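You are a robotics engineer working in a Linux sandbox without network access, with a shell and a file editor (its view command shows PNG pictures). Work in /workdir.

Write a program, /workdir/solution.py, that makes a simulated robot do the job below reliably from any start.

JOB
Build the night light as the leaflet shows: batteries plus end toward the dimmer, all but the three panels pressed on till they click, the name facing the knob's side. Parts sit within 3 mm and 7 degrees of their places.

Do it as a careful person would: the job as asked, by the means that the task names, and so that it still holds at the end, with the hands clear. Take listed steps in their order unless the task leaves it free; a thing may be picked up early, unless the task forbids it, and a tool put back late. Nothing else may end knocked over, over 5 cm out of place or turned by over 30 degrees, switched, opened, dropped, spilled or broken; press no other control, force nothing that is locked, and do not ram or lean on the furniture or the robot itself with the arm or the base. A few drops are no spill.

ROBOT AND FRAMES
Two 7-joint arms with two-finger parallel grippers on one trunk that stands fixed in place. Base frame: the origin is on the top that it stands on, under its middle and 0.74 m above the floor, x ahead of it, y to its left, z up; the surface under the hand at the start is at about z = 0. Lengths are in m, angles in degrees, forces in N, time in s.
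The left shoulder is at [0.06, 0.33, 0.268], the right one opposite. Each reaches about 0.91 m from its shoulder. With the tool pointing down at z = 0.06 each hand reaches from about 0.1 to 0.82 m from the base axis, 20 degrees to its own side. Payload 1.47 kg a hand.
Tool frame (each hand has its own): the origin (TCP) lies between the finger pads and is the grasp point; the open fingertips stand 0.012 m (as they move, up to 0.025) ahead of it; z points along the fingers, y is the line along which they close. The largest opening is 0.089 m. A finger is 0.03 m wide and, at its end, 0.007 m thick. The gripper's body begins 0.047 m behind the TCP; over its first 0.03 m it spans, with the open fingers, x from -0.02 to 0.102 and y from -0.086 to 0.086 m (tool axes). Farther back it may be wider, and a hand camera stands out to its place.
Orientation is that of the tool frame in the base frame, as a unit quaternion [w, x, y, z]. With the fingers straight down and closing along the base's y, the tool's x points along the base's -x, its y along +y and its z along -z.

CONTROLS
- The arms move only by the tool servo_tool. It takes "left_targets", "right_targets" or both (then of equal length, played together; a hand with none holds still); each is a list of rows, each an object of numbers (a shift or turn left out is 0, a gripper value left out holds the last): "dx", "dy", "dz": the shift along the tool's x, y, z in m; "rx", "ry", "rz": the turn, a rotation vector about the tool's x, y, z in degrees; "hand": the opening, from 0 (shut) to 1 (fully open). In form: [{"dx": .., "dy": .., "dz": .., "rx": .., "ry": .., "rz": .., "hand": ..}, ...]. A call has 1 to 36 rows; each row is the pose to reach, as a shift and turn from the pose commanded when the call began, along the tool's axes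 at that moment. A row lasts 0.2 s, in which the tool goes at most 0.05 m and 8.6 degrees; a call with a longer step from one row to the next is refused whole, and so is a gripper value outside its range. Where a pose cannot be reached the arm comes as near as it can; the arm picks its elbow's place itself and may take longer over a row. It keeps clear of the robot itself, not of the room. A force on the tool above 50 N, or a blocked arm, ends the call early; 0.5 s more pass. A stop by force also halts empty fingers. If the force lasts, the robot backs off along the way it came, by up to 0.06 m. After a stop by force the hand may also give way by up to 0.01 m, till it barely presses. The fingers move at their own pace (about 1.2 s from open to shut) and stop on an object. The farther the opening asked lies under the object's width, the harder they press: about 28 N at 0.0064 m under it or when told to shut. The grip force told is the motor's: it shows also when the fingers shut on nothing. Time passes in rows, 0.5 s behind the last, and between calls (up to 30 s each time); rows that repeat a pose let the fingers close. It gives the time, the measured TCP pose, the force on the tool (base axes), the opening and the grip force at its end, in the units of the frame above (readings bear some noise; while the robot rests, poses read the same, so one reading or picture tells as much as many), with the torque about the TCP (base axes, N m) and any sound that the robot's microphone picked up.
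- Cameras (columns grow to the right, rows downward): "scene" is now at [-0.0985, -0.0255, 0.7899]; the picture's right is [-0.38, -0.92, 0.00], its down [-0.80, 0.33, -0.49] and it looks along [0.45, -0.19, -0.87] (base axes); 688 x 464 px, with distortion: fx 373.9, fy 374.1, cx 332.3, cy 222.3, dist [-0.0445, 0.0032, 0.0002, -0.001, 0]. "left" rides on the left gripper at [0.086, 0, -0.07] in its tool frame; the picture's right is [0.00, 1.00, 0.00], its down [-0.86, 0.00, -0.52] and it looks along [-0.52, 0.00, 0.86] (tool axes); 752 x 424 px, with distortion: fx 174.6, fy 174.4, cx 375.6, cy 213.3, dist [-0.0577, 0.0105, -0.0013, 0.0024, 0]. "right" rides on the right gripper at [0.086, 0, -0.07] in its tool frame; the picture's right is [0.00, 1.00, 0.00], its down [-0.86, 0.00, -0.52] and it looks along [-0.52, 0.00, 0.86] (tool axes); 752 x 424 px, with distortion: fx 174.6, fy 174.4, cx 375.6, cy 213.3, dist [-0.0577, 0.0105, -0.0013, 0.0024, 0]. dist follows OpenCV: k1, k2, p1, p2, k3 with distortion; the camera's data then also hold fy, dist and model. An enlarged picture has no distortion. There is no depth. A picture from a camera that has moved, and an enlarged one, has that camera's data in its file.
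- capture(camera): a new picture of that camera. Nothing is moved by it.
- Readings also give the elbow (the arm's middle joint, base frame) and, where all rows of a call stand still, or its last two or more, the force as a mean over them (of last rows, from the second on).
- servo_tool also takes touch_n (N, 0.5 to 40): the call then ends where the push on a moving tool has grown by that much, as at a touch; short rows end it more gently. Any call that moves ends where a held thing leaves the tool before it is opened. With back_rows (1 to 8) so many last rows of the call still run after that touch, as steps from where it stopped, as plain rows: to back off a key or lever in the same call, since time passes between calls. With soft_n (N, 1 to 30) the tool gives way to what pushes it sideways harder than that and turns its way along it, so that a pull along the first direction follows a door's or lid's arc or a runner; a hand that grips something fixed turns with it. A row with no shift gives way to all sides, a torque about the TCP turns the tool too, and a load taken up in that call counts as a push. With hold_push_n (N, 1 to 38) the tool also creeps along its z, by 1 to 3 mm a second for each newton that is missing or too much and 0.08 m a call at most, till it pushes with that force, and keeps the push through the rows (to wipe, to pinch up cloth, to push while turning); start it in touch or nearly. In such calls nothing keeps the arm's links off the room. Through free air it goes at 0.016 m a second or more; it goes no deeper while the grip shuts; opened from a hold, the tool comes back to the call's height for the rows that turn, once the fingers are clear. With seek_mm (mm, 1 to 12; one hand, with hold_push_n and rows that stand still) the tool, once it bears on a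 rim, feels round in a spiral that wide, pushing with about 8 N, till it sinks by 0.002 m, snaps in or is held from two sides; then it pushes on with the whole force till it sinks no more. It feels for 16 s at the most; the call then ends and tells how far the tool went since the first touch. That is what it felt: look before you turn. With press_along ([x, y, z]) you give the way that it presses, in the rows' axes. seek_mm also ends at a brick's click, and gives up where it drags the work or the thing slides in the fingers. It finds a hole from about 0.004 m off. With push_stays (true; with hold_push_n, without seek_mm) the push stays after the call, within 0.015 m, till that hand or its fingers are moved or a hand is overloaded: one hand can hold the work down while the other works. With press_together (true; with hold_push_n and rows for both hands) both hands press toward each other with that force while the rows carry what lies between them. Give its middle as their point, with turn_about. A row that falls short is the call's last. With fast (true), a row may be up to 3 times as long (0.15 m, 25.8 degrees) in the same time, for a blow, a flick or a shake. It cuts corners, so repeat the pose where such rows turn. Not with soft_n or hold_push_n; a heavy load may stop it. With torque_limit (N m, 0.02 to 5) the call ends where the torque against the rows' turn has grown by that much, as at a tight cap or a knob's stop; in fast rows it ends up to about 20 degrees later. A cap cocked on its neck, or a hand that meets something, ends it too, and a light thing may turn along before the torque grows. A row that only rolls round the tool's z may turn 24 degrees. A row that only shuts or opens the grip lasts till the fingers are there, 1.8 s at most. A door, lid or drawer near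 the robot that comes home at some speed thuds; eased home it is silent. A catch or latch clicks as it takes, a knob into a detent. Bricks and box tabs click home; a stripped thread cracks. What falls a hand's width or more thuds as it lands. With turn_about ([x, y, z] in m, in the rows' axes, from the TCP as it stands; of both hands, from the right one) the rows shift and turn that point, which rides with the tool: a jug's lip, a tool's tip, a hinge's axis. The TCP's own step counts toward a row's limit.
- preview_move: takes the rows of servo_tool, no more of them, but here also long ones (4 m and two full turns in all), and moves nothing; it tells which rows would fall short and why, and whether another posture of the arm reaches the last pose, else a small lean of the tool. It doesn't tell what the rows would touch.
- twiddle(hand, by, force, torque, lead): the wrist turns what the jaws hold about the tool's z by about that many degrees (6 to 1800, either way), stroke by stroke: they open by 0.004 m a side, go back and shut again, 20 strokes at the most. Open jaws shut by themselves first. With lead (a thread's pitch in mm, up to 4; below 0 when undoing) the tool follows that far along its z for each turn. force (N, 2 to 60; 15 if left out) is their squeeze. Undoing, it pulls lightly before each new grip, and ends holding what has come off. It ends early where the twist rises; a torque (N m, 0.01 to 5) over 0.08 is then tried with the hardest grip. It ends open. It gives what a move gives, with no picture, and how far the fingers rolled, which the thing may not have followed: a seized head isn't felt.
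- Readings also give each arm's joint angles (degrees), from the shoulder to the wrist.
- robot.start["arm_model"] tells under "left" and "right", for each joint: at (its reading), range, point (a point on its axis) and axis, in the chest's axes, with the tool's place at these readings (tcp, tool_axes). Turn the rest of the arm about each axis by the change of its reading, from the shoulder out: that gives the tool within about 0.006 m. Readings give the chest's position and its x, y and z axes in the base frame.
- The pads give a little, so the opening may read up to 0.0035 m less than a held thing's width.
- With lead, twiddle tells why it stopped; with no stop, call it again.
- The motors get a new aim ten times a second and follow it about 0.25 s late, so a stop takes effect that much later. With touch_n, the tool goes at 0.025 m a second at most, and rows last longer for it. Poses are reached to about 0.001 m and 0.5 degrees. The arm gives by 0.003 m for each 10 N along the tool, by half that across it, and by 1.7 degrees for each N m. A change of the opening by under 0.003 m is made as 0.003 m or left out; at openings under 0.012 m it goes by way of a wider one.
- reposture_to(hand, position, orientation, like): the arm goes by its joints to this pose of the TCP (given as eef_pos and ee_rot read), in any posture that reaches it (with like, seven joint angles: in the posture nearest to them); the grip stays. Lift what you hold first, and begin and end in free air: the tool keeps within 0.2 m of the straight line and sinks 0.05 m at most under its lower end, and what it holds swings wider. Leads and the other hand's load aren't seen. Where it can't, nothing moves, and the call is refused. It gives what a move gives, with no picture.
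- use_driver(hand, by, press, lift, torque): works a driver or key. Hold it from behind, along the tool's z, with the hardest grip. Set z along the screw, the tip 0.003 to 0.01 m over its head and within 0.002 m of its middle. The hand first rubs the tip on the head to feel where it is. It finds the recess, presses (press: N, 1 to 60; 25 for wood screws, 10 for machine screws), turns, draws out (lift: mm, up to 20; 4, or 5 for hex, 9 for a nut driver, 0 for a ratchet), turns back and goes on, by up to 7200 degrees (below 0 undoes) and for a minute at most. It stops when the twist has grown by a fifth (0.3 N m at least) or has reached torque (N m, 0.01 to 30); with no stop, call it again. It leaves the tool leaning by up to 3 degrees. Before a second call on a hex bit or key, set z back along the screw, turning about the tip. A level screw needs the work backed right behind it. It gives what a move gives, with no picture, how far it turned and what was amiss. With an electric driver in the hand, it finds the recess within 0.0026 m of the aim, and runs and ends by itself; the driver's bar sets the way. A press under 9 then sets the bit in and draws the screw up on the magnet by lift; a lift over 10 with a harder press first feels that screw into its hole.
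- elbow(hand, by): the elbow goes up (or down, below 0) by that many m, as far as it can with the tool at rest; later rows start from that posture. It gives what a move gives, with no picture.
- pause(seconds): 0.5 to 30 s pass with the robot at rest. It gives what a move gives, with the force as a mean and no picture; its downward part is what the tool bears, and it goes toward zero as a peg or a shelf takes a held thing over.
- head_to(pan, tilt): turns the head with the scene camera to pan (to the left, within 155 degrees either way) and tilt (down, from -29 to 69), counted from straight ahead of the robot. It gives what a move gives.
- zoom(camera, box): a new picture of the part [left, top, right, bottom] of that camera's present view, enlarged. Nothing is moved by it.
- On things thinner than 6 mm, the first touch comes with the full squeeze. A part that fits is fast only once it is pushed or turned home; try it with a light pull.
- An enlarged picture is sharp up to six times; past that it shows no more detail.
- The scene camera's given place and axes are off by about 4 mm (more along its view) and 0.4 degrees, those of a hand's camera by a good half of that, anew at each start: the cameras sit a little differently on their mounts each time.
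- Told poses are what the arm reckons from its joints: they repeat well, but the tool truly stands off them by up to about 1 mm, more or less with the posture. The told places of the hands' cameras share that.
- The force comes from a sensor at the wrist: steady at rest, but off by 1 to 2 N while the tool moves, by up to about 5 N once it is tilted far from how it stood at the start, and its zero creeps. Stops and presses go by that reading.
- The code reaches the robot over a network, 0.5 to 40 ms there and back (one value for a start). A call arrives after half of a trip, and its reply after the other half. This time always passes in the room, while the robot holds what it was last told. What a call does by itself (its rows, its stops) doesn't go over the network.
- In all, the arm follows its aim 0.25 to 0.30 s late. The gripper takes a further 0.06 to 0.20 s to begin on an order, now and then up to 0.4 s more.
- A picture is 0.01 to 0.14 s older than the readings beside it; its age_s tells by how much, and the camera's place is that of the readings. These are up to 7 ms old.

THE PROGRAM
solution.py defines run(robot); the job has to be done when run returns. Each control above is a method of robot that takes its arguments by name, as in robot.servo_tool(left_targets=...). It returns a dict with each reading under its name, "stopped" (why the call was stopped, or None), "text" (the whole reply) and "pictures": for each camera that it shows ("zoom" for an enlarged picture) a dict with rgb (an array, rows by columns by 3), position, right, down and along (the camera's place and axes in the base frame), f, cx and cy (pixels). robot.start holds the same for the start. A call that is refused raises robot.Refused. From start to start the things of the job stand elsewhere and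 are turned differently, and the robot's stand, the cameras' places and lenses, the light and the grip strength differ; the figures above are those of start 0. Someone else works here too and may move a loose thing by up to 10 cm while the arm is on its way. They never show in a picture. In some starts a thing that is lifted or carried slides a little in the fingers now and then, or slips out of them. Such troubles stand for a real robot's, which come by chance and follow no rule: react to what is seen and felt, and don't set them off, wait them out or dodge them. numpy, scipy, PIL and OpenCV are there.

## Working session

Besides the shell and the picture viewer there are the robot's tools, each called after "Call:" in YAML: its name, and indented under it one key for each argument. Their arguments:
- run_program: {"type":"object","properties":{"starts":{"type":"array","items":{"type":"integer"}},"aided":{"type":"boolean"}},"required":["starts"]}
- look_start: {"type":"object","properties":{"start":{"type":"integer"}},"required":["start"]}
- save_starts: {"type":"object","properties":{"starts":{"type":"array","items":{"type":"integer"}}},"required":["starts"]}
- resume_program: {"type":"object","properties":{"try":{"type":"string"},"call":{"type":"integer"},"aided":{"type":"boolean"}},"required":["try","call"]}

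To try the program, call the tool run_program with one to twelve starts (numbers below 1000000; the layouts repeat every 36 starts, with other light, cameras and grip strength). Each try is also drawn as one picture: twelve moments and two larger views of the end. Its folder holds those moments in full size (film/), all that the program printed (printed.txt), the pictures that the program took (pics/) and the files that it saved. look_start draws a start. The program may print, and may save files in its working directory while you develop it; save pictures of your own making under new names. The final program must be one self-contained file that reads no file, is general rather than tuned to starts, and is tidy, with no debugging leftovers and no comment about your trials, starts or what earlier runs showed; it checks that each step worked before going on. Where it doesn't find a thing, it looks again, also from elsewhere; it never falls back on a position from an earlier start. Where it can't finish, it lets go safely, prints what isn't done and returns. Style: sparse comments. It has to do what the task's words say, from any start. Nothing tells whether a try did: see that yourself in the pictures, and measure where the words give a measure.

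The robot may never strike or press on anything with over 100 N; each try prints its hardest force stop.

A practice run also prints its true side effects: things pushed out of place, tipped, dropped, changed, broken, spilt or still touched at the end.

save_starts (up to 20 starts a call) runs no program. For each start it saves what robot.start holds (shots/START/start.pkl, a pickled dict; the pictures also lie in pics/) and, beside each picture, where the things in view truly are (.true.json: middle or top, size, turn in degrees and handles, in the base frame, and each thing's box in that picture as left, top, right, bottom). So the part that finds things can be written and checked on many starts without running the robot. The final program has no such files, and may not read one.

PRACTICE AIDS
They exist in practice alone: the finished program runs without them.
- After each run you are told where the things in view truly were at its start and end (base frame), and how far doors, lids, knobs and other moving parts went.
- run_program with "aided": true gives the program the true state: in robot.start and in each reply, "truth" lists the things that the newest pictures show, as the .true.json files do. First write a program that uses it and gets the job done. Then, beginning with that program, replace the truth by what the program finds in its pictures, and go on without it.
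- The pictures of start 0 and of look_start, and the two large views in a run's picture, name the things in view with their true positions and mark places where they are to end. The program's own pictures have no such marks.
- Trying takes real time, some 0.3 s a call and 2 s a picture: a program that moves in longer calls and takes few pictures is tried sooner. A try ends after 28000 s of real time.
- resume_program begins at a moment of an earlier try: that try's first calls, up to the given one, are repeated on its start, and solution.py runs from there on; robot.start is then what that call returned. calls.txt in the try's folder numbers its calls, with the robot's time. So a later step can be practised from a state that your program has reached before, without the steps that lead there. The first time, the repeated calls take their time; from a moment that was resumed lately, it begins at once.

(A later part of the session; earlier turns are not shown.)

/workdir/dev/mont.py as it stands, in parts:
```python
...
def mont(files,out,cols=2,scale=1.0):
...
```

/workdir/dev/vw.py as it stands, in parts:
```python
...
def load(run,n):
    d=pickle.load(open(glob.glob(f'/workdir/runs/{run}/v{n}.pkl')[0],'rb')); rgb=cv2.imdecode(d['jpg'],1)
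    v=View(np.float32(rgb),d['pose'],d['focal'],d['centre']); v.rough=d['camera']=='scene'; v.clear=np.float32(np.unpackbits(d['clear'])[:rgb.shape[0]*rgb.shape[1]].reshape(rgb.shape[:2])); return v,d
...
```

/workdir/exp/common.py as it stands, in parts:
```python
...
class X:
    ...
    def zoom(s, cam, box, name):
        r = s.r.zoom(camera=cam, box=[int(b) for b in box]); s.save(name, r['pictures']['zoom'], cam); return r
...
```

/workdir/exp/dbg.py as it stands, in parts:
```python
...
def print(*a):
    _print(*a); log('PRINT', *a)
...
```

Call:
run_program:
  starts: [510,511,512,513,514,515,516,517,518,519,520,521]

```text
start 510: the program ran to its end; ended at 642 s after 571 calls; force stops 0; side effects: none; picture: runs/049_start510/film.png
truly, at the start (base frame, m): night light base middle [0.393, -0.121, 0.026], turned -82.0 degrees; yellow moon panel middle [0.406, -0.432, 0.046], turned -80.0 degrees; blue name panel middle [0.423, -0.526, 0.06], turned -80.0 degrees; pink star panel middle [0.394, -0.358, 0.046], turned -80.0 degrees; battery middle [0.242, -0.079, 0.013], turned -98.0 degrees; battery middle [0.292, -0.086, 0.013], turned -98.0 degrees; white light strip middle [0.276, -0.232, 0.007], turned 67.0 degrees; wooden cover middle [0.217, -0.429, 0.018], turned 104.0 degrees; dimmer knob middle [0.29, 0.074, 0.009], turned 152.0 degrees; panel stand middle [0.41, -0.452, 0.009], turned -80.0 degrees; leaflet middle [0.596, -0.106, 0.133], turned -90.0 degrees; battery board middle [0.266, -0.082, 0.005], turned -98.0 degrees
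truly, at the end (base frame, m): night light base middle [0.392, -0.119, 0.026], turned -82.0 degrees; yellow moon panel middle [0.399, -0.054, 0.073], turned -82.0 degrees; blue name panel middle [0.405, -0.118, 0.087], turned -81.0 degrees; pink star panel middle [0.415, -0.181, 0.073], turned -82.0 degrees; battery middle [0.382, -0.123, 0.024], turned -82.0 degrees; battery middle [0.373, -0.062, 0.024], turned -82.0 degrees; white light strip middle [0.405, -0.118, 0.024], turned 98.0 degrees; wooden cover middle [0.392, -0.119, 0.026], turned -82.0 degrees; dimmer knob middle [0.391, -0.188, 0.053], turned 103.0 degrees
The night light is built.

start 511: the program ran to its end; ended at 667 s after 581 calls; force stops 0; side effects: none; picture: runs/049_start511/film.png
truly, at the start (base frame, m): night light base middle [0.229, -0.222, 0.026], turned -69.0 degrees; yellow moon panel middle [0.351, -0.316, 0.046], turned -93.0 degrees; blue name panel middle [0.347, -0.411, 0.06], turned -93.0 degrees; pink star panel middle [0.354, -0.241, 0.046], turned -93.0 degrees; battery middle [0.122, 0.029, 0.013], turned -91.0 degrees; battery middle [0.172, 0.028, 0.013], turned -91.0 degrees; white light strip middle [0.32, 0.061, 0.007], turned -67.0 degrees; wooden cover middle [0.196, -0.462, 0.018], turned -53.0 degrees; dimmer knob middle [0.307, -0.071, 0.009], turned -97.0 degrees; leaflet middle [0.509, -0.263, 0.133], turned -91.0 degrees; panel stand middle [0.35, -0.336, 0.009], turned -93.0 degrees; battery board middle [0.146, 0.029, 0.005], turned -91.0 degrees; pillar candle middle [0.6, -0.75, 0.055], turned -83.0 degrees
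truly, at the end (base frame, m): night light base middle [0.229, -0.222, 0.026], turned -68.0 degrees; yellow moon panel middle [0.217, -0.158, 0.073], turned -69.0 degrees; blue name panel middle [0.241, -0.217, 0.087], turned -68.0 degrees; pink star panel middle [0.264, -0.277, 0.073], turned -68.0 degrees; battery middle [0.219, -0.228, 0.024], turned -68.0 degrees; white light strip middle [0.241, -0.217, 0.024], turned -68.0 degrees; wooden cover middle [0.229, -0.222, 0.026], turned -68.0 degrees; dimmer knob middle [0.243, -0.29, 0.053], turned 10.0 degrees
The night light is built.

start 512: the program ran to its end; ended at 681 s after 586 calls; force stops 0; side effects: none; picture: runs/049_start512/film.png
truly, at the start (base frame, m): night light base middle [0.369, -0.09, 0.026], turned 11.0 degrees; yellow moon panel middle [0.428, -0.327, 0.046], turned -90.0 degrees; blue name panel middle [0.428, -0.422, 0.06], turned -90.0 degrees; pink star panel middle [0.429, -0.252, 0.046], turned -90.0 degrees; battery middle [0.153, 0.082, 0.013], turned -89.0 degrees; battery middle [0.203, 0.083, 0.013], turned -89.0 degrees; white light strip middle [0.382, 0.062, 0.007], turned 139.0 degrees; wooden cover middle [0.13, -0.143, 0.018], turned -44.0 degrees; dimmer knob middle [0.292, 0.199, 0.009], turned 26.0 degrees; battery board middle [0.177, 0.082, 0.005], turned -89.0 degrees; leaflet middle [0.626, -0.107, 0.133], turned -95.0 degrees; panel stand middle [0.428, -0.347, 0.009], turned -90.0 degrees
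truly, at the end (base frame, m): night light base middle [0.368, -0.091, 0.026], turned 11.0 degrees; yellow moon panel middle [0.303, -0.091, 0.073], turned 11.0 degrees; blue name panel middle [0.366, -0.078, 0.087], turned 11.0 degrees; pink star panel middle [0.428, -0.065, 0.073], turned 11.0 degrees; battery middle [0.311, -0.113, 0.024], turned 11.0 degrees; battery middle [0.372, -0.101, 0.025], turned 11.0 degrees; white light strip middle [0.366, -0.078, 0.024], turned 11.0 degrees; wooden cover middle [0.368, -0.091, 0.026], turned 11.0 degrees; dimmer knob middle [0.437, -0.088, 0.053], turned -54.0 degrees
Trouble: the strip is not seen well from near.
Trouble: the strip lies differently.
The night light is built.

start 513: the program ran to its end; ended at 695 s after 593 calls; force stops 0; side effects: none; picture: runs/049_start513/film.png
truly, at the start (base frame, m): night light base middle [0.253, -0.063, 0.026], turned 12.0 degrees; yellow moon panel middle [0.346, -0.349, 0.046], turned -98.0 degrees; blue name panel middle [0.333, -0.443, 0.06], turned -98.0 degrees; pink star panel middle [0.356, -0.275, 0.046], turned -98.0 degrees; battery middle [0.148, 0.063, 0.013], turned -98.0 degrees; battery middle [0.198, 0.056, 0.013], turned -98.0 degrees; white light strip middle [0.171, 0.233, 0.007], turned -134.0 degrees; wooden cover middle [0.209, -0.246, 0.018], turned 79.0 degrees; dimmer knob middle [0.413, 0.037, 0.009], turned 10.0 degrees; leaflet middle [0.554, -0.061, 0.133], turned -89.0 degrees; panel stand middle [0.343, -0.369, 0.009], turned -98.0 degrees; battery board middle [0.172, 0.06, 0.005], turned -98.0 degrees
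truly, at the end (base frame, m): night light base middle [0.25, -0.063, 0.026], turned 11.0 degrees; yellow moon panel middle [0.185, -0.063, 0.073], turned 11.0 degrees; blue name panel middle [0.248, -0.05, 0.087], turned 12.0 degrees; pink star panel middle [0.31, -0.038, 0.073], turned 11.0 degrees; battery middle [0.254, -0.074, 0.024], turned 11.0 degrees; battery middle [0.193, -0.086, 0.024], turned 11.0 degrees; white light strip middle [0.247, -0.051, 0.024], turned 11.0 degrees; wooden cover middle [0.25, -0.063, 0.026], turned 11.0 degrees; dimmer knob middle [0.319, -0.061, 0.053], turned -4.0 degrees
The night light is built.

start 514: the program ran to its end; ended at 862 s after 693 calls; force stops 0; side effects: none; picture: runs/049_start514/film.png
truly, at the start (base frame, m): night light base middle [0.204, -0.263, 0.026], turned -102.0 degrees; yellow moon panel middle [0.346, -0.493, 0.046], turned -95.0 degrees; blue name panel middle [0.338, -0.587, 0.06], turned -95.0 degrees; pink star panel middle [0.353, -0.418, 0.046], turned -95.0 degrees; battery middle [0.252, -0.095, 0.013], turned -72.0 degrees; battery middle [0.3, -0.079, 0.013], turned -72.0 degrees; white light strip middle [0.368, -0.263, 0.007], turned 99.0 degrees; wooden cover middle [0.16, -0.487, 0.018], turned -41.0 degrees; dimmer knob middle [0.276, 0.01, 0.009], turned 57.0 degrees; battery board middle [0.275, -0.088, 0.005], turned -72.0 degrees; leaflet middle [0.609, -0.299, 0.133], turned -98.0 degrees; panel stand middle [0.345, -0.513, 0.009], turned -95.0 degrees; stock carton middle [0.65, 0.29, 0.04], turned -97.0 degrees
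truly, at the end (base frame, m): night light base middle [0.204, -0.264, 0.026], turned -102.0 degrees; yellow moon panel middle [0.229, -0.204, 0.073], turned -102.0 degrees; blue name panel middle [0.217, -0.266, 0.087], turned -102.0 degrees; pink star panel middle [0.204, -0.329, 0.073], turned -102.0 degrees; battery middle [0.205, -0.203, 0.024], turned -102.0 degrees; battery middle [0.193, -0.263, 0.024], turned -102.0 degrees; white light strip middle [0.217, -0.266, 0.024], turned 78.0 degrees; wooden cover middle [0.204, -0.264, 0.026], turned -102.0 degrees; dimmer knob middle [0.179, -0.328, 0.053], turned 98.0 degrees
Trouble: the cover is not seen well from near.
Trouble: the cover lies differently.
The night light is built.

start 515: the program ran to its end; ended at 624 s after 559 calls; force stops 0; side effects: none; picture: runs/049_start515/film.png
truly, at the start (base frame, m): night light base middle [0.305, -0.246, 0.026], turned -85.0 degrees; yellow moon panel middle [0.406, -0.34, 0.046], turned -97.0 degrees; blue name panel middle [0.394, -0.434, 0.06], turned -97.0 degrees; pink star panel middle [0.415, -0.265, 0.046], turned -97.0 degrees; battery middle [0.313, -0.046, 0.013], turned -79.0 degrees; battery middle [0.362, -0.037, 0.013], turned -79.0 degrees; white light strip middle [0.474, -0.1, 0.007], turned -94.0 degrees; wooden cover middle [0.205, -0.457, 0.018], turned -49.0 degrees; dimmer knob middle [0.208, -0.171, 0.009], turned 37.0 degrees; battery board middle [0.336, -0.042, 0.005], turned -79.0 degrees; panel stand middle [0.403, -0.36, 0.009], turned -97.0 degrees; leaflet middle [0.642, -0.14, 0.133], turned -90.0 degrees
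truly, at the end (base frame, m): night light base middle [0.304, -0.246, 0.026], turned -85.0 degrees; yellow moon panel middle [0.312, -0.181, 0.073], turned -85.0 degrees; blue name panel middle [0.317, -0.245, 0.087], turned -85.0 degrees; pink star panel middle [0.322, -0.308, 0.073], turned -85.0 degrees; battery middle [0.288, -0.187, 0.024], turned -85.0 degrees; battery middle [0.293, -0.248, 0.025], turned -85.0 degrees; white light strip middle [0.317, -0.244, 0.024], turned -85.0 degrees; wooden cover middle [0.304, -0.246, 0.026], turned -85.0 degrees; dimmer knob middle [0.299, -0.314, 0.053], turned 12.0 degrees
The night light is built.

start 516: the program ran to its end; ended at 760 s after 637 calls; force stops 0; side effects: none; picture: runs/049_start516/film.png
truly, at the start (base frame, m): night light base middle [0.124, -0.172, 0.026], turned -88.0 degrees; yellow moon panel middle [0.311, -0.351, 0.046], turned -109.0 degrees; blue name panel middle [0.28, -0.441, 0.06], turned -109.0 degrees; pink star panel middle [0.336, -0.281, 0.046], turned -109.0 degrees; battery middle [0.226, 0.019, 0.013], turned -91.0 degrees; battery middle [0.276, 0.018, 0.013], turned -91.0 degrees; white light strip middle [0.431, 0.153, 0.007], turned 72.0 degrees; wooden cover middle [0.303, -0.143, 0.018], turned -169.0 degrees; dimmer knob middle [0.148, 0.145, 0.009], turned 163.0 degrees; leaflet middle [0.591, -0.218, 0.133], turned -90.0 degrees; panel stand middle [0.305, -0.37, 0.009], turned -109.0 degrees; battery board middle [0.25, 0.018, 0.005], turned -91.0 degrees; pillar candle middle [0.6, -0.75, 0.055], turned -83.0 degrees; stock carton middle [0.6, 0.39, 0.04], turned -97.0 degrees
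truly, at the end (base frame, m): night light base middle [0.133, -0.155, 0.026], turned -88.0 degrees; yellow moon panel middle [0.144, -0.09, 0.073], turned -88.0 degrees; blue name panel middle [0.146, -0.154, 0.087], turned -88.0 degrees; pink star panel middle [0.148, -0.218, 0.073], turned -88.0 degrees; battery middle [0.12, -0.095, 0.024], turned -88.0 degrees; white light strip middle [0.146, -0.154, 0.024], turned 92.0 degrees; wooden cover middle [0.133, -0.155, 0.026], turned -88.0 degrees; dimmer knob middle [0.124, -0.223, 0.053], turned -162.0 degrees
Trouble: stopped in row 1 (left hand): the held thing left the tool; the commanded pose is now the measured one.
The night light is built.

start 517: the program ran to its end; ended at 677 s after 565 calls; force stops 0; side effects: none; picture: runs/049_start517/film.png
truly, at the start (base frame, m): night light base middle [0.237, -0.179, 0.026], turned 143.0 degrees; yellow moon panel middle [0.416, -0.13, 0.046], turned -55.0 degrees; blue name panel middle [0.47, -0.208, 0.06], turned -55.0 degrees; pink star panel middle [0.374, -0.068, 0.046], turned -55.0 degrees; battery middle [0.138, -0.033, 0.013], turned -52.0 degrees; battery middle [0.177, -0.002, 0.013], turned -52.0 degrees; white light strip middle [0.277, 0.029, 0.007], turned 110.0 degrees; wooden cover middle [0.347, -0.389, 0.018], turned -82.0 degrees; dimmer knob middle [0.134, -0.248, 0.009], turned -125.0 degrees; leaflet middle [0.575, 0.032, 0.133], turned -47.0 degrees; panel stand middle [0.427, -0.146, 0.009], turned -55.0 degrees; battery board middle [0.156, -0.018, 0.005], turned -52.0 degrees
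truly, at the end (base frame, m): night light base middle [0.237, -0.18, 0.026], turned 143.0 degrees; yellow moon panel middle [0.28, -0.229, 0.073], turned 143.0 degrees; blue name panel middle [0.23, -0.191, 0.087], turned 143.0 degrees; pink star panel middle [0.178, -0.153, 0.073], turned 143.0 degrees; white light strip middle [0.229, -0.191, 0.024], turned 143.0 degrees; wooden cover middle [0.237, -0.18, 0.026], turned 143.0 degrees; dimmer knob middle [0.189, -0.131, 0.053], turned 171.0 degrees
Trouble: the cover is not seen well from near.
Trouble: the cover lies differently.
The night light is built.

start 518: the program ran to its end; ended at 969 s after 755 calls; force stops 0; side effects: none; picture: runs/049_start518/film.png
truly, at the start (base frame, m): night light base middle [0.314, -0.037, 0.026], turned -4.0 degrees; yellow moon panel middle [0.341, -0.204, 0.046], turned -81.0 degrees; blue name panel middle [0.356, -0.298, 0.06], turned -81.0 degrees; pink star panel middle [0.33, -0.13, 0.046], turned -81.0 degrees; battery middle [0.083, 0.165, 0.013], turned -74.0 degrees; battery middle [0.131, 0.179, 0.013], turned -74.0 degrees; white light strip middle [0.226, 0.338, 0.007], turned -72.0 degrees; wooden cover middle [0.079, -0.124, 0.018], turned 14.0 degrees; dimmer knob middle [0.339, 0.154, 0.009], turned -143.0 degrees; leaflet middle [0.539, 0.034, 0.133], turned -93.0 degrees; panel stand middle [0.344, -0.224, 0.009], turned -81.0 degrees; stock carton middle [0.6, 0.54, 0.04], turned -97.0 degrees; battery board middle [0.106, 0.171, 0.005], turned -74.0 degrees
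truly, at the end (base frame, m): night light base middle [0.313, -0.037, 0.026], turned -4.0 degrees; yellow moon panel middle [0.25, -0.02, 0.073], turned -4.0 degrees; blue name panel middle [0.313, -0.024, 0.087], turned -4.0 degrees; pink star panel middle [0.378, -0.029, 0.073], turned -4.0 degrees; white light strip middle [0.314, -0.024, 0.024], turned 176.0 degrees; wooden cover middle [0.313, -0.037, 0.026], turned -4.0 degrees; dimmer knob middle [0.38, -0.053, 0.053], turned 131.0 degrees
Trouble: stopped (right hand): the held thing left the tool; the commanded pose is now the measured one.
Trouble: the strip is not where it seemed to be.
Trouble: stopped in row 4 (right hand): the held thing left the tool; the commanded pose is now the measured one.
Trouble: stopped in row 2 (left hand): the held thing left the tool; the commanded pose is now the measured one.
Trouble: the knob lies differently.
The night light is built.

start 519: the program ran to its end; ended at 651 s after 573 calls; force stops 0; side effects: none; picture: runs/049_start519/film.png
truly, at the start (base frame, m): night light base middle [0.329, -0.105, 0.026], turned 179.0 degrees; yellow moon panel middle [0.421, -0.421, 0.046], turned -93.0 degrees; blue name panel middle [0.417, -0.515, 0.06], turned -93.0 degrees; pink star panel middle [0.425, -0.346, 0.046], turned -93.0 degrees; battery middle [0.209, 0.031, 0.013], turned -108.0 degrees; battery middle [0.257, 0.015, 0.013], turned -108.0 degrees; white light strip middle [0.214, 0.197, 0.007], turned -74.0 degrees; wooden cover middle [0.206, -0.266, 0.018], turned -49.0 degrees; dimmer knob middle [0.344, 0.143, 0.009], turned 1.0 degrees; battery board middle [0.232, 0.023, 0.005], turned -108.0 degrees; panel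 stand middle [0.42, -0.441, 0.009], turned -93.0 degrees; leaflet middle [0.6, -0.113, 0.133], turned -96.0 degrees
truly, at the end (base frame, m): night light base middle [0.329, -0.105, 0.026], turned 179.0 degrees; yellow moon panel middle [0.392, -0.12, 0.073], turned 179.0 degrees; blue name panel middle [0.328, -0.118, 0.087], turned 178.0 degrees; pink star panel middle [0.265, -0.116, 0.073], turned 178.0 degrees; battery middle [0.327, -0.094, 0.024], turned 178.0 degrees; battery middle [0.389, -0.095, 0.024], turned 179.0 degrees; white light strip middle [0.328, -0.118, 0.024], turned -2.0 degrees; wooden cover middle [0.329, -0.105, 0.026], turned 178.0 degrees; dimmer knob middle [0.261, -0.092, 0.053], turned 61.0 degrees
Trouble: the strip is not seen well from near.
Trouble: the strip lies differently.
The night light is built.

start 520: the program ran to its end; ended at 779 s after 681 calls; force stops 0; side effects: none; picture: runs/049_start520/film.png
truly, at the start (base frame, m): night light base middle [0.201, -0.081, 0.026], turned 20.0 degrees; yellow moon panel middle [0.368, -0.271, 0.046], turned -91.0 degrees; blue name panel middle [0.366, -0.366, 0.06], turned -91.0 degrees; pink star panel middle [0.37, -0.196, 0.046], turned -91.0 degrees; battery middle [0.143, 0.08, 0.013], turned -58.0 degrees; battery middle [0.186, 0.107, 0.013], turned -58.0 degrees; white light strip middle [0.348, 0.104, 0.007], turned 124.0 degrees; wooden cover middle [0.195, -0.268, 0.018], turned 117.0 degrees; dimmer knob middle [0.201, 0.226, 0.009], turned -139.0 degrees; leaflet middle [0.546, -0.162, 0.133], turned -80.0 degrees; panel stand middle [0.367, -0.291, 0.009], turned -91.0 degrees; battery board middle [0.164, 0.093, 0.005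], turned -58.0 degrees
truly, at the end (base frame, m): night light base middle [0.199, -0.082, 0.026], turned 20.0 degrees; yellow moon panel middle [0.134, -0.092, 0.073], turned 20.0 degrees; blue name panel middle [0.195, -0.07, 0.087], turned 20.0 degrees; pink star panel middle [0.255, -0.049, 0.073], turned 20.0 degrees; battery middle [0.147, -0.113, 0.024], turned 20.0 degrees; battery middle [0.205, -0.092, 0.024], turned 20.0 degrees; white light strip middle [0.195, -0.07, 0.024], turned -160.0 degrees; wooden cover middle [0.199, -0.082, 0.026], turned 20.0 degrees; dimmer knob middle [0.267, -0.069, 0.053], turned 89.0 degrees
Trouble: the moon has not gone in.
The night light is built.

start 521: the program ran to its end; ended at 758 s after 651 calls; force stops 0; side effects: none; picture: runs/049_start521/film.png
truly, at the start (base frame, m): night light base middle [0.241, -0.162, 0.026], turned 139.0 degrees; yellow moon panel middle [0.485, -0.298, 0.046], turned -33.0 degrees; blue name panel middle [0.565, -0.349, 0.06], turned -33.0 degrees; pink star panel middle [0.422, -0.257, 0.046], turned -33.0 degrees; battery middle [0.173, 0.024, 0.013], turned -59.0 degrees; battery middle [0.216, 0.05, 0.013], turned -59.0 degrees; white light strip middle [0.342, -0.094, 0.007], turned -40.0 degrees; wooden cover middle [0.208, -0.395, 0.018], turned 23.0 degrees; dimmer knob middle [0.111, 0.103, 0.009], turned 178.0 degrees; panel stand middle [0.502, -0.309, 0.009], turned -33.0 degrees; leaflet middle [0.425, 0.099, 0.133], turned -53.0 degrees; pillar candle middle [0.919, -0.283, 0.055], turned -38.0 degrees; battery board middle [0.193, 0.036, 0.005], turned -59.0 degrees
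truly, at the end (base frame, m): night light base middle [0.241, -0.163, 0.026], turned 139.0 degrees; yellow moon panel middle [0.281, -0.214, 0.073], turned 139.0 degrees; blue name panel middle [0.233, -0.173, 0.087], turned 140.0 degrees; pink star panel middle [0.184, -0.131, 0.073], turned 140.0 degrees; battery middle [0.293, -0.194, 0.024], turned 140.0 degrees; white light strip middle [0.232, -0.173, 0.024], turned -41.0 degrees; wooden cover middle [0.241, -0.163, 0.026], turned 139.0 degrees; dimmer knob middle [0.196, -0.11, 0.053], turned -165.0 degrees
The night light is built.
```

```bash
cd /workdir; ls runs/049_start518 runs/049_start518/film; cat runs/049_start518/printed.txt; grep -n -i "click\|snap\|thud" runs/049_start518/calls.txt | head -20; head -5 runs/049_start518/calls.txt
```

```text
runs/049_start518:
calls.txt
film
film.png
pics
printed.txt
solution.py

runs/049_start518/film:
00_0s.png
01_47s.png
02_81s.png
03_115s.png
04_160s.png
05_225s.png
06_323s.png
07_449s.png
08_618s.png
09_722s.png
10_845s.png
11_969s.png
Trouble: stopped (right hand): the held thing left the tool; the commanded pose is now the measured one.
Trouble: the strip is not where it seemed to be.
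Trouble: stopped in row 4 (right hand): the held thing left the tool; the commanded pose is now the measured one.
Trouble: stopped in row 2 (left hand): the held thing left the tool; the commanded pose is now the measured one.
Trouble: the knob lies differently.
The night light is built.
1 6.2 s reposture_to
2 8.4 s reposture_to
3 10.6 s reposture_to
4 12.8 s reposture_to
5 13.8 s pause
```

View /workdir/runs/049_start518/film.png

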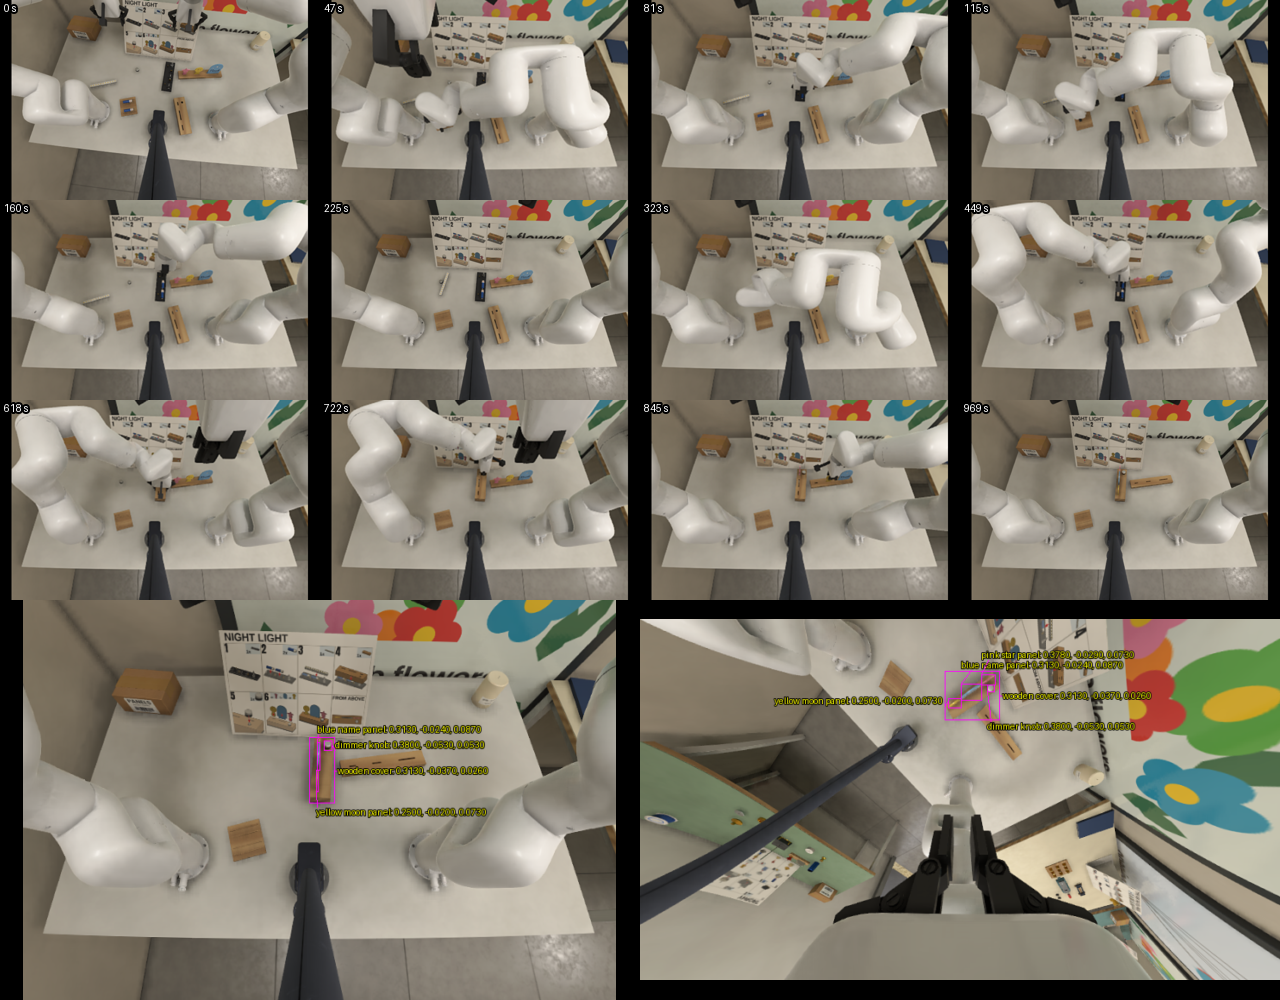

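View /workdir/runs/049_start517/film.png

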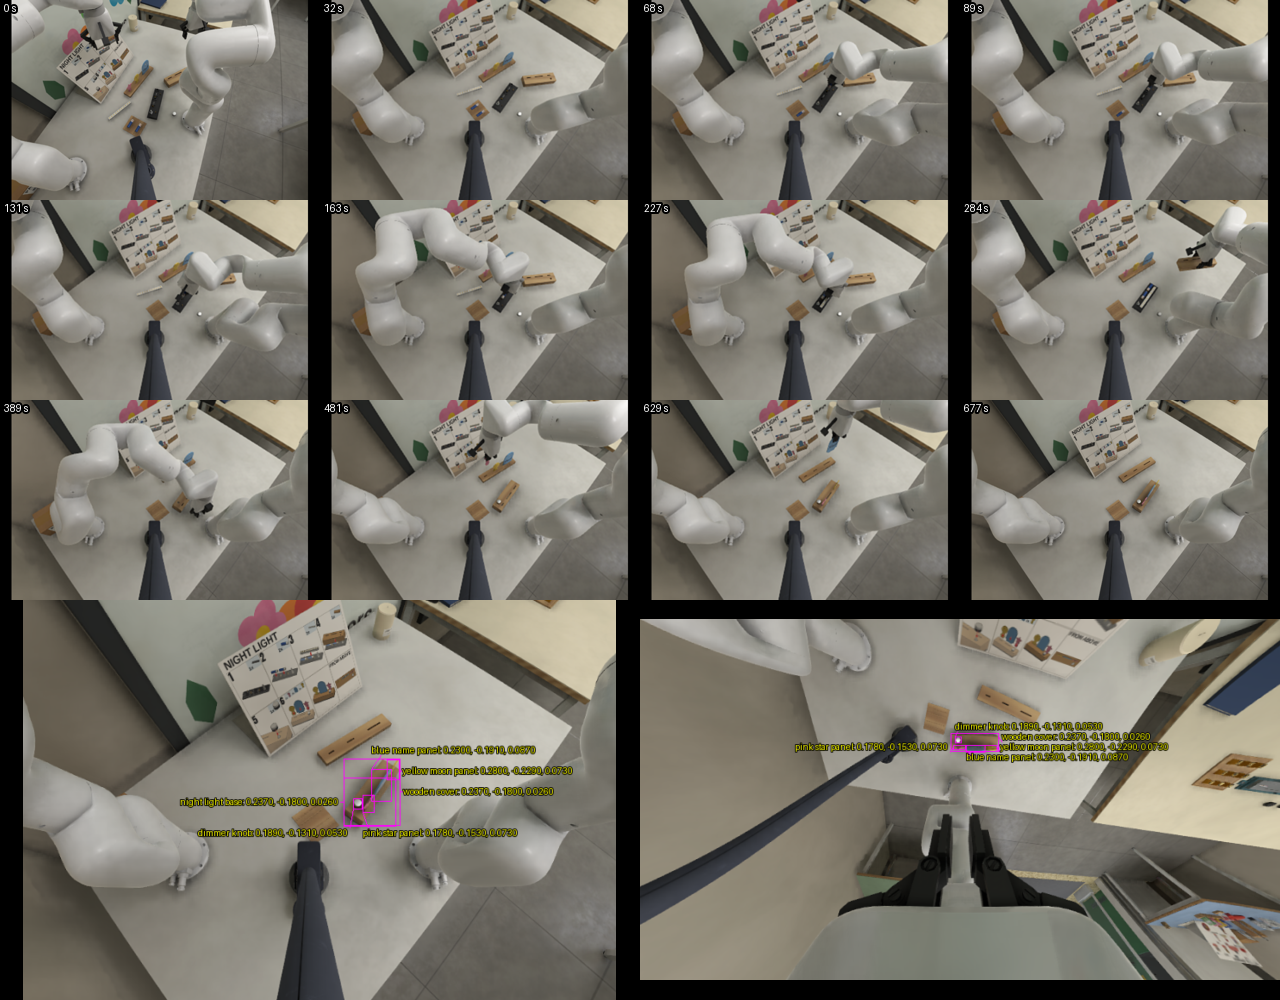

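```bash
cd /workdir && ls runs/049_start518/pics | head -8; ls runs/049_start518/pics | wc -l; cat runs/049_start518/pics/$(ls runs/049_start518/pics | grep zoom.*json | head -1); grep -c zoom runs/049_start518/calls.txt; sed -n 1,200p dev/mont.py
```

```text
000_left.json
000_left.png
000_right.json
000_right.png
000_scene.json
000_scene.png
008_zoom.json
008_zoom.png
210
{"position": [0.0596, -0.0086, 0.6985], "right": [-1.0, -0.0013, -0.0018], "down": [-0.002, 0.8561, 0.5168], "along": [0.0009, 0.5168, -0.8561], "f": 425.0, "cx": 379.4, "cy": 47.9, "age_s": 0.025}100
import sys,cv2,numpy as np
def mont(files,out,cols=2,scale=1.0):
    ims=[cv2.imread(f) if isinstance(f,str) else f for f in files]
    H=max(i.shape[0] for i in ims);W=max(i.shape[1] for i in ims)
    T=[]
    for f,i in zip(files,ims):
        t=np.zeros((H,W,3),np.uint8);t[:i.shape[0],:i.shape[1]]=i
        if scale!=1: t=cv2.resize(t,None,fx=scale,fy=scale,interpolation=cv2.INTER_AREA if scale<1 else cv2.INTER_CUBIC)
        if isinstance(f,str): cv2.putText(t,f.split('/')[-1][:-4],(4,14),0,.45,(0,0,255),1)
        T.append(t)
    while len(T)%cols:T.append(np.zeros_like(T[0]))
    cv2.imwrite(out,np.vstack([np.hstack(T[i:i+cols]) for i in range(0,len(T),cols)]))
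if __name__=='__main__':
    mont(sys.argv[4:],sys.argv[1],int(sys.argv[2]),float(sys.argv[3]))
```

```bash
cd /workdir && cat > dev/check049.py <<'EOF'
import glob,json,cv2,numpy as np,re
from mont import mont
# end truth: base, moon, name, star, knob, cover (x,y,yaw) as reported
T={510:[(.392,-.119,-82),(.399,-.054,-82),(.405,-.118,-81),(.415,-.181,-82),(.391,-.188,0),(.392,-.119,-82)],
511:[(.229,-.222,-68),(.217,-.158,-69),(.241,-.217,-68),(.264,-.277,-68),(.243,-.29,0),(.229,-.222,-68)],
512:[(.368,-.091,11),(.303,-.091,11),(.366,-.078,11),(.428,-.065,11),(.437,-.088,0),(.368,-.091,11)],
513:[(.25,-.063,11),(.185,-.063,11),(.248,-.05,12),(.31,-.038,11),(.319,-.061,0),(.25,-.063,11)],
514:[(.204,-.264,-102),(.229,-.204,-102),(.217,-.266,-102),(.204,-.329,-102),(.179,-.328,0),(.204,-.264,-102)],
515:[(.304,-.246,-85),(.312,-.181,-85),(.317,-.245,-85),(.322,-.308,-85),(.299,-.314,0),(.304,-.246,-85)],
516:[(.133,-.155,-88),(.144,-.09,-88),(.146,-.154,-88),(.148,-.218,-88),(.124,-.223,0),(.133,-.155,-88)],
517:[(.237,-.18,143),(.28,-.229,143),(.23,-.191,143),(.178,-.153,143),(.189,-.131,0),(.237,-.18,143)],
518:[(.313,-.037,-4),(.25,-.02,-4),(.313,-.024,-4),(.378,-.029,-4),(.38,-.053,0),(.313,-.037,-4)],
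519:[(.329,-.105,179),(.392,-.12,179),(.328,-.118,178),(.265,-.116,178),(.261,-.092,0),(.329,-.105,178)],
520:[(.199,-.082,20),(.134,-.092,20),(.195,-.07,20),(.255,-.049,20),(.267,-.069,0),(.199,-.082,20)],
521:[(.241,-.163,139),(.281,-.214,139),(.233,-.173,140),(.184,-.131,140),(.196,-.11,0),(.241,-.163,139)]}
seats=[(-64,13),(0,13),(64,13),(68,-11),(0,0)]
ims=[]
for s,(b,*ps) in T.items():
    a=np.radians(b[2]);R=np.array([[np.cos(a),-np.sin(a)],[np.sin(a),np.cos(a)]])
    print(s,[round(float(np.linalg.norm(R.T@(np.array(p[:2])-b[:2])*1e3-q)),1) for p,q in zip(ps,seats)],[p[2]-b[2] for p in ps[:3]])
    u,v=np.meshgrid(np.arange(-105,105,1/3),np.arange(38,-38,-1/3))
    P=np.dstack([(np.dstack([u,v])/1e3)@R.T+b[:2],np.full(u.shape,.029)])
    best=None
    for f in sorted(glob.glob(f'../runs/049_start{s}/pics/*zoom.json')):
        j=json.load(open(f));d=P-j['position'];z=d@j['along']
        if z.min()<.02: continue
        im=cv2.imread(f[:-4]+'png')
        o=cv2.remap(im,(j['f']*(d@j['right'])/z+j['cx']).astype('f4'),(j['f']*(d@j['down'])/z+j['cy']).astype('f4'),cv2.INTER_LINEAR)
        o2=o.astype(int);blue=(o2[...,0]>o2[...,2]+35)
        sc=min(blue[(abs(u-c+7)<15)&(abs(v+11)<5)].mean() for c in (-60.2,1.8))
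        strip=o2[(abs(u)<70)&(abs(v-13)<4)].min(1).mean()>110
        if sc>.3 and (best is None or (strip,sc)>best[0]): best=((strip,sc),o,f)
    cv2.putText(best[1],f'{s} {best[2][-13:-10]}',(4,16),0,.6,(0,255,255),2);ims.append(best[1])
mont(ims,'/tmp/cells049.png',2)
EOF
cd dev && PYTHONPATH=.:$PYTHONPATH python3 check049.py
```

```text
510 [3.0, 0.8, 1.3, 0.4, 0.0] [0, 1, 0]
511 [0.2, 0.1, 1.2, 1.5, 0.0] [-1, 0, 0]
512 [0.6, 0.5, 1.1, 0.8, 0.0] [0, 0, 0]
513 [0.6, 0.5, 0.3, 0.2, 0.0] [0, 1, 0]
514 [1.0, 0.8, 0.7, 0.2, 0.0] [0, 0, 0]
515 [0.6, 0.1, 0.8, 0.7, 0.0] [0, 0, 0]
516 [0.6, 0.5, 0.6, 0.5, 0.0] [0, 0, 0]
517 [0.3, 1.0, 1.1, 0.8, 0.0] [0, 0, 0]
518 [0.4, 0.9, 0.6, 0.3, 0.0] [0, 0, 0]
519 [1.2, 0.8, 0.9, 0.8, 0.0] [0, -1, -1]
520 [0.5, 0.5, 1.1, 0.3, 0.0] [0, 0, 0]
521 [0.8, 0.6, 0.2, 0.9, 0.0] [0, 1, 1]
```

View /tmp/cells049.png

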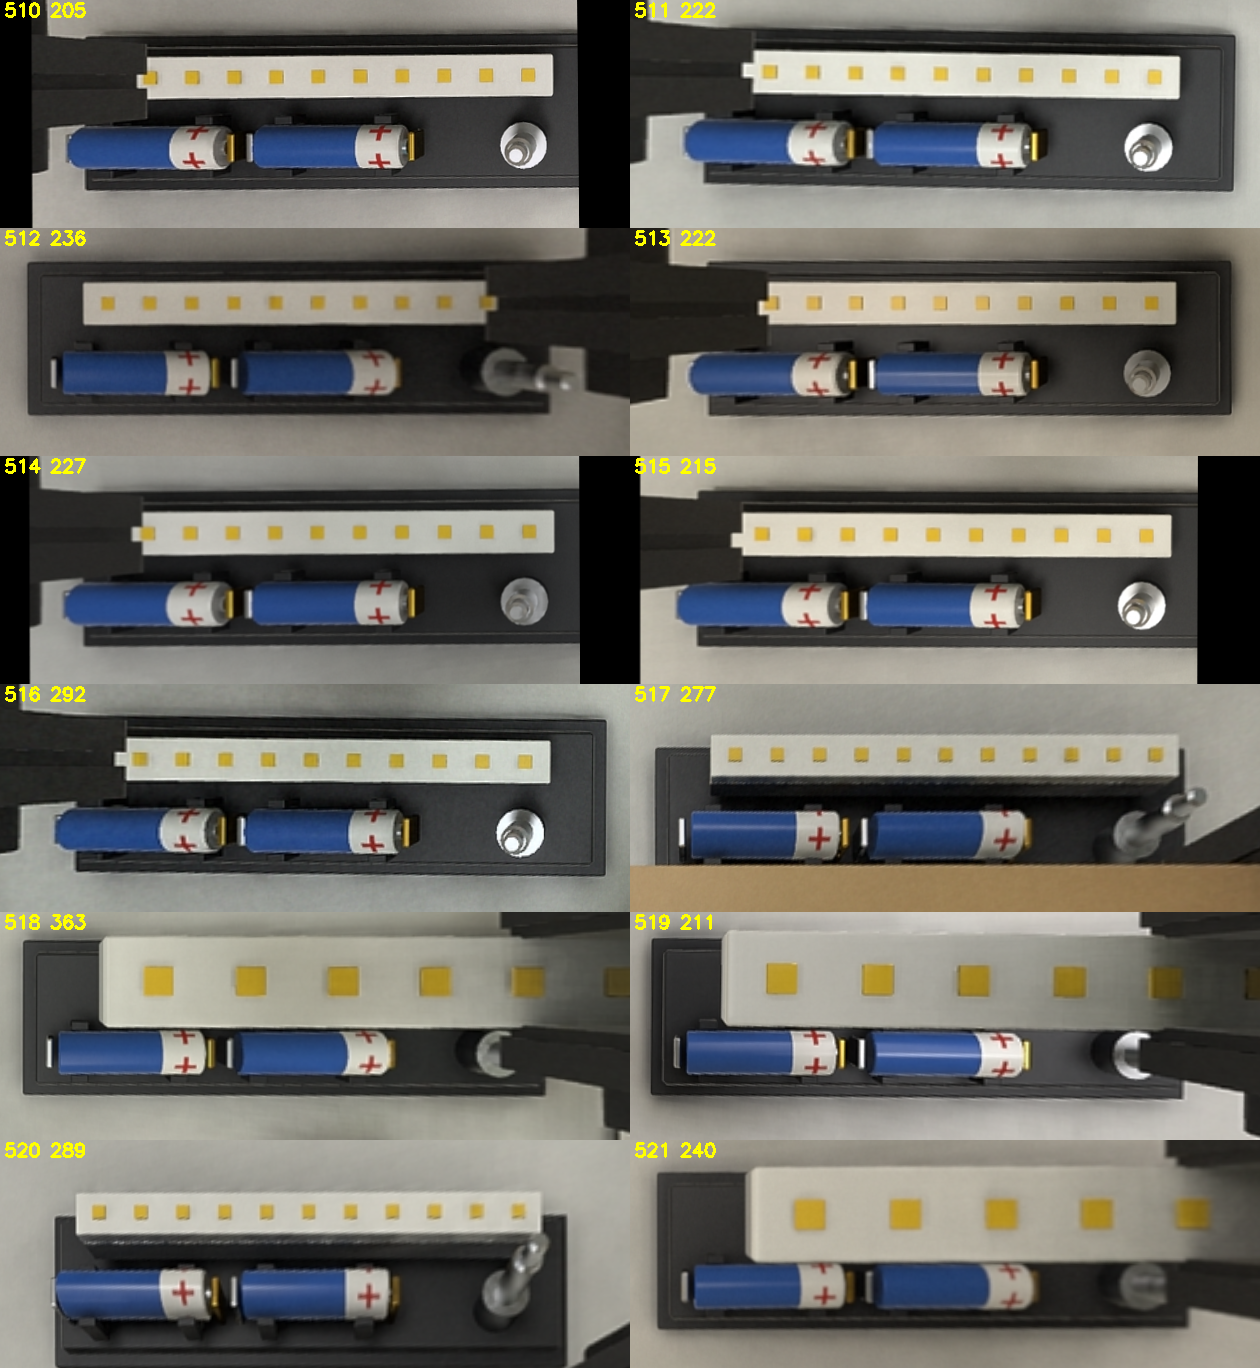

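```bash
cd /workdir && cat src/d_parts.py
```

```text
# ---------------------------------------------------------------- the things of the job
# Each has its origin under its middle. On the base x points to the dimmer and -y to the knob's side.

CELL_PLACES, CELL_ROW, SLOT_ROW, DIMMER = (-60.1, 1.95), -11, 13, (68, -11)
SLOTS = {"moon": (-64, 27.4), "name": (0, 51.4), "star": (64, 19.4)}
CELLS, PANELS = ("first battery", "second battery"), ("star", "moon", "name")
GAUGED, ROUND = ("knob", *PANELS), (*CELLS, "knob")
ORDER = (*CELLS, "strip", "cover", "knob", *PANELS)
THINGS = ("base", "stand", "board", "cover", "strip", *PANELS, *CELLS, "knob")
LYING = frame((0, 0, 7 * MM), turn("y", 90))
UPRIGHT = frame(rotation=turn("x", 90))
TABLE_SIZE = np.array([0.85, 1.4])
SHEET = frame((0, -95 * MM, 2 * MM), turn("x", 62))


def base_solids():
    solids = [block("black", 0, 0, 196, 58, 2.1, 6.45, pitch=3), block("black", 0, 0, 186, 48, 6, 12.65, edges=False)]
    for x in (-60, 60):
        solids += [post("skip", x, SLOT_ROW, 2.3, 12, 22.5, 12, edges=False)]
    for x in CELL_PLACES:
        for kind, dx in (("steel", -27.72), ("brass", 27.72)):
            solids += [block(kind, x + dx, CELL_ROW, 1.6, 9.6, 26.1, 26.4, pitch=1.5),
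                       block("skip", x + dx, CELL_ROW, 1.7, 9.7, 12, 26.1, edges=False)]
        for dx, length, width in ((-9.53, 3, 0.9), (9.53, 3.3, 0.9), (9.53, 0.9, 3.3)):
            solids += [block("print", x + dx, CELL_ROW, length, width, 12.65, 12.7, pitch=1)]
        solids += [block("black", x + dx, CELL_ROW + dy, 6, 3, 12, 25, edges=False)
                   for dx in (-17.5, 17.5) for dy in (-8.9, 8.9)]
    return solids + [post("black", *DIMMER, 7.9, 12, 24.25, edges=False), post("steel", *DIMMER, 8.08, 24.25, 24.55),
                     post("skip", *DIMMER, 4.6, 24.55, 43.5, 12, edges=False),
                     post("skip", *DIMMER, 3.1, 43.5, 52, 12, edges=False)]


def cell_solids():
    return [post("cell", 0, 0, 7, -24.4, 10.25, 32, place=LYING), post("white", 0, 0, 7, 10.25, 24.4, 32, place=LYING),
            post("skip", 0, 0, 2.5, 24.4, 25.7, 8, place=LYING, edges=False)]


def strip_solids():
    return [block("white", 0, 0, 156, 14, 0, 13.2)] + [
        block("led", 14 * i, 0, 4.35, 4.35, 13.2, 13.6, pitch=1.5) for i in range(-5, 6)] + [
        post("hole", x, 0, 2.5, -0.02, 0, 16) for x in (-60, 60)]


def cover_solids():
    return [block("wood", 0, 0, 196, 58, 0, 36, pitch=3), post("hole", *DIMMER, 5.6, 36, 36.02)] + [
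        block("hole", x, SLOT_ROW, length, 5, 36, 36.02, pitch=1.5) for x, length in SLOTS.values()]


def knob_solids():
    return [post("black", 0, 0, 10.7, 0, 8, 36, pitch=1.5), post("steel", 0, 0, 10.5, 8, 17, 36)]


def panel_solids(kind, slot, outlines):
    tab = rectangle(0.7 - slot / 2, slot / 2 - 0.7, 0, 12)
    return [Solid(kind, outline, -2, 2, UPRIGHT) for outline in [tab, *outlines]]


def star_outlines():
    inner, outer = circle(0, 56, 11.85, 5, 54), circle(0, 56, 24.7, 5, 90)
    return [[(-12.8, 12), (12.8, 12), (6.6, 39), (-6.6, 39)], rectangle(-6.6, 6.6, 39, 50), inner] + [
        [inner[i], outer[i], inner[(i + 1) % 5]] for i in range(5)]


SOLIDS = {
    "base": base_solids(), **dict.fromkeys(CELLS, cell_solids()), "strip": strip_solids(),
    "cover": cover_solids(), "knob": knob_solids(),
    "star": panel_solids("pink", SLOTS["star"][1], star_outlines()),
    "name": panel_solids("sky", SLOTS["name"][1], [[(-35.7, 12), (35.7, 12), *circle(0, 74.2, 35.7, 19, 0, 180)]]),
    "moon": panel_solids("yellow", SLOTS["moon"][1], [[(-17, 12), (17, 12), (8.5, 38), (-8.5, 38)], circle(0, 59.1, 22.85, 32)]),
    "stand": [block("wood", 0, 0, 260, 50, 0, 16.5, pitch=4)],
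    "board": [block("wood", 0, 0, 90, 100, 0, 6, pitch=4)],
    "leaflet": [block("skip", 0, 148.5, 420, 297, -2, 0, place=SHEET, edges=False)], "table": [],
}


# The bare shapes by which the two long parts are seen when they are not the right way up.
PLAIN = {"cover": SOLIDS["cover"][:1], "strip": [block("metal", 0, 0, 156, 14, 0, 13.2)]}


def finger_solids(opening):
    """The pad, core and outer step of both fingers in the tool frame; the links behind them are skipped."""
    half, tip = opening / 2 / MM, tip_lead(opening) / MM
    pieces = (("black", -14.5, 13.26, 0, 2.3, -35.6, -0.9), ("black", -13.5, 15.7, 2.2, 7.02, -37, -1.9),
              ("black", -8, 7.63, 6, 13.98, -37, -10.9), ("skip", -19, 19, 4, 45, -70, -35),
              ("skip", -19, 19, -4, 5, -70, -34))
    return [Solid(kind, rectangle(x0, x1, *sorted((side * (half + y0), side * (half + y1)))), tip + z0, tip + z1,
                  pitch=1.5, edges=kind != "skip") for side in (-1, 1) for kind, x0, x1, y0, y1, z0, z1 in pieces]


def hand_solids(opening):
    """Generous shapes of what a hand's camera sees of the hand."""
    half, tip = opening / 2 / MM, tip_lead(opening) / MM
    pieces = ((-16, 16.5, -0.3, 8, tip - 39, tip), (-9, 9, 0, 15, tip - 39, tip - 9.5),
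              (-20, 20, 2, 23, tip - 50, tip - 29), (-20, 20, -half / 2 + 2, 52, -70, tip - 47))
    return [block("skip", 0, 0, 46, 130, -80, -43, edges=False)] + [
        Solid("skip", rectangle(x0, x1, *sorted((side * (half + y0), side * (half + y1)))), z0, z1, edges=False)
        for side in (-1, 1) for x0, x1, y0, y1, z0, z1 in pieces]


def box(length, width, z0, z1, x=0, y=0, place=np.eye(4)):
    """A box given in mm, as the pose of its middle and its half sizes."""
    return place @ frame(np.array([x, y, (z0 + z1) / 2]) * MM), np.array([length, width, z1 - z0]) / 2 * MM


SHAFT = box(9, 9, 0, 52, *DIMMER)
# The table's boxes are the two walls of its corner and the room kept for what stands in its far corners.
BULK = {
    "base": [box(196, 58, 0, 13), box(16, 16, 0, 25, *DIMMER), SHAFT, *(box(5, 5, 0, 22.5, x, SLOT_ROW) for x in (-60, 60)),
             *(box(14, 21, 0, 25.5, x + dx, CELL_ROW) for x in CELL_PLACES for dx in (-21.5, 21.5))],
    **dict.fromkeys(CELLS, [box(51, 14, 0, 14)]),
    "strip": [box(156, 14, 0, 13.2)], "cover": [box(196, 58, 0, 36)], "knob": [box(21, 21, 0, 17)],
    "star": [box(48, 4, 0, 81)], "name": [box(72, 4, 0, 110)], "moon": [box(46, 4, 0, 82)],
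    "stand": [box(260, 50, 0, 17)], "board": [box(90, 100, 0, 6)],
    "leaflet": [box(420, 297, -40, 0, y=148.5, place=SHEET), box(420, 60, 0, 265, y=70)],
    "table": [box(1000, 4000, -740, 2500, x=925), box(4000, 1000, -740, 2500, y=1270),
              box(230, 260, 0, 130, 310, 570), box(230, 260, 0, 170, 310, -570)],
}


def seat(x, y, z):
    return frame(np.array([x, y, z]) * MM)


SEATS = {
    "base": seat(0, 0, 0),
    **{name: seat(x, CELL_ROW, 17) for name, x in zip(CELLS, CELL_PLACES)},
    "strip": seat(0, SLOT_ROW, 17.2), "cover": seat(0, 0, 8), "knob": seat(*DIMMER, 45),
    **{name: seat(SLOTS[name][0], SLOT_ROW, 32) for name in PANELS},
}


def tipped(degrees, height):
    return frame((0, 0, height * MM), turn("x", degrees))


def resting(name, *turns):
    """Poses in which a part that is turned like that lies on the table, with its middle over the origin."""
    middle, half = BULK[name][0]
    return [frame(np.abs(spin[2]) @ half * UP, spin) @ inv(middle) for spin in itertools.starmap(turn, turns)]


# How each thing stands when it is laid out or has landed well, and roughly how else the small ones may fall.
STANDING = {**dict.fromkeys(SOLIDS, [tipped(0, 0)]), **dict.fromkeys(CELLS, [tipped(0, 6), tipped(0, 0)]),
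            **dict.fromkeys(PANELS, [tipped(0, 5)]), "knob": [tipped(0, 0), tipped(0, 16.5), tipped(0, 44)]}
PROPPED = [frame((0, 0, height * MM), turn("y", slope)) for height in (7, 21) for slope in (16, -16)]
FALLEN = {**dict.fromkeys(CELLS, [tipped(0, 12), tipped(0, 22), *PROPPED]),
          "knob": [tipped(90, 11), tipped(90, 55), tipped(180, 17)]}
# How a part can be set on the table, in stages that lead to its seat: a long part is turned over by way of its end.
RESTS = {
    **{name: [resting(name, ("x", 0))] for name in CELLS},
    **{name: [resting(name, ("x", 90), ("x", -90))] for name in PANELS},
    **{name: [resting(name, ("x", 0)), resting(name, ("y", 90), ("y", -90)), resting(name, ("x", 90), ("x", -90), ("x", 180))]
       for name in PLAIN},
    "knob": [resting("knob", ("x", degrees)) for degrees in (0, 90, 180)],
}


def middle_of(name, pose):
    return (pose @ BULK[name][0][0])[:3, 3]


def corners_of(name, pose, margin=0.0):
    signs = np.array(list(itertools.product((-1, 1), repeat=3)))
    return np.vstack([apply(pose @ place, signs * (half + margin)) for place, half in BULK[name]])


def lowest(solids, pose):
    return min(apply(pose, solid.corners)[:, 2].min() for solid in solids)


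def stands(name, pose):
    return pose[2, 2] > 0.9999 and any(abs(pose[2, 3] - rest[2, 3]) < 0.5 * MM for rest in STANDING[name])


def holder_of(name, pose):
    """The board or stand that the part is in, if any."""
    if not stands(name, pose) or pose[2, 3] < MM:
        return None
    return "board" if name in CELLS else "stand" if name in PANELS else None
```

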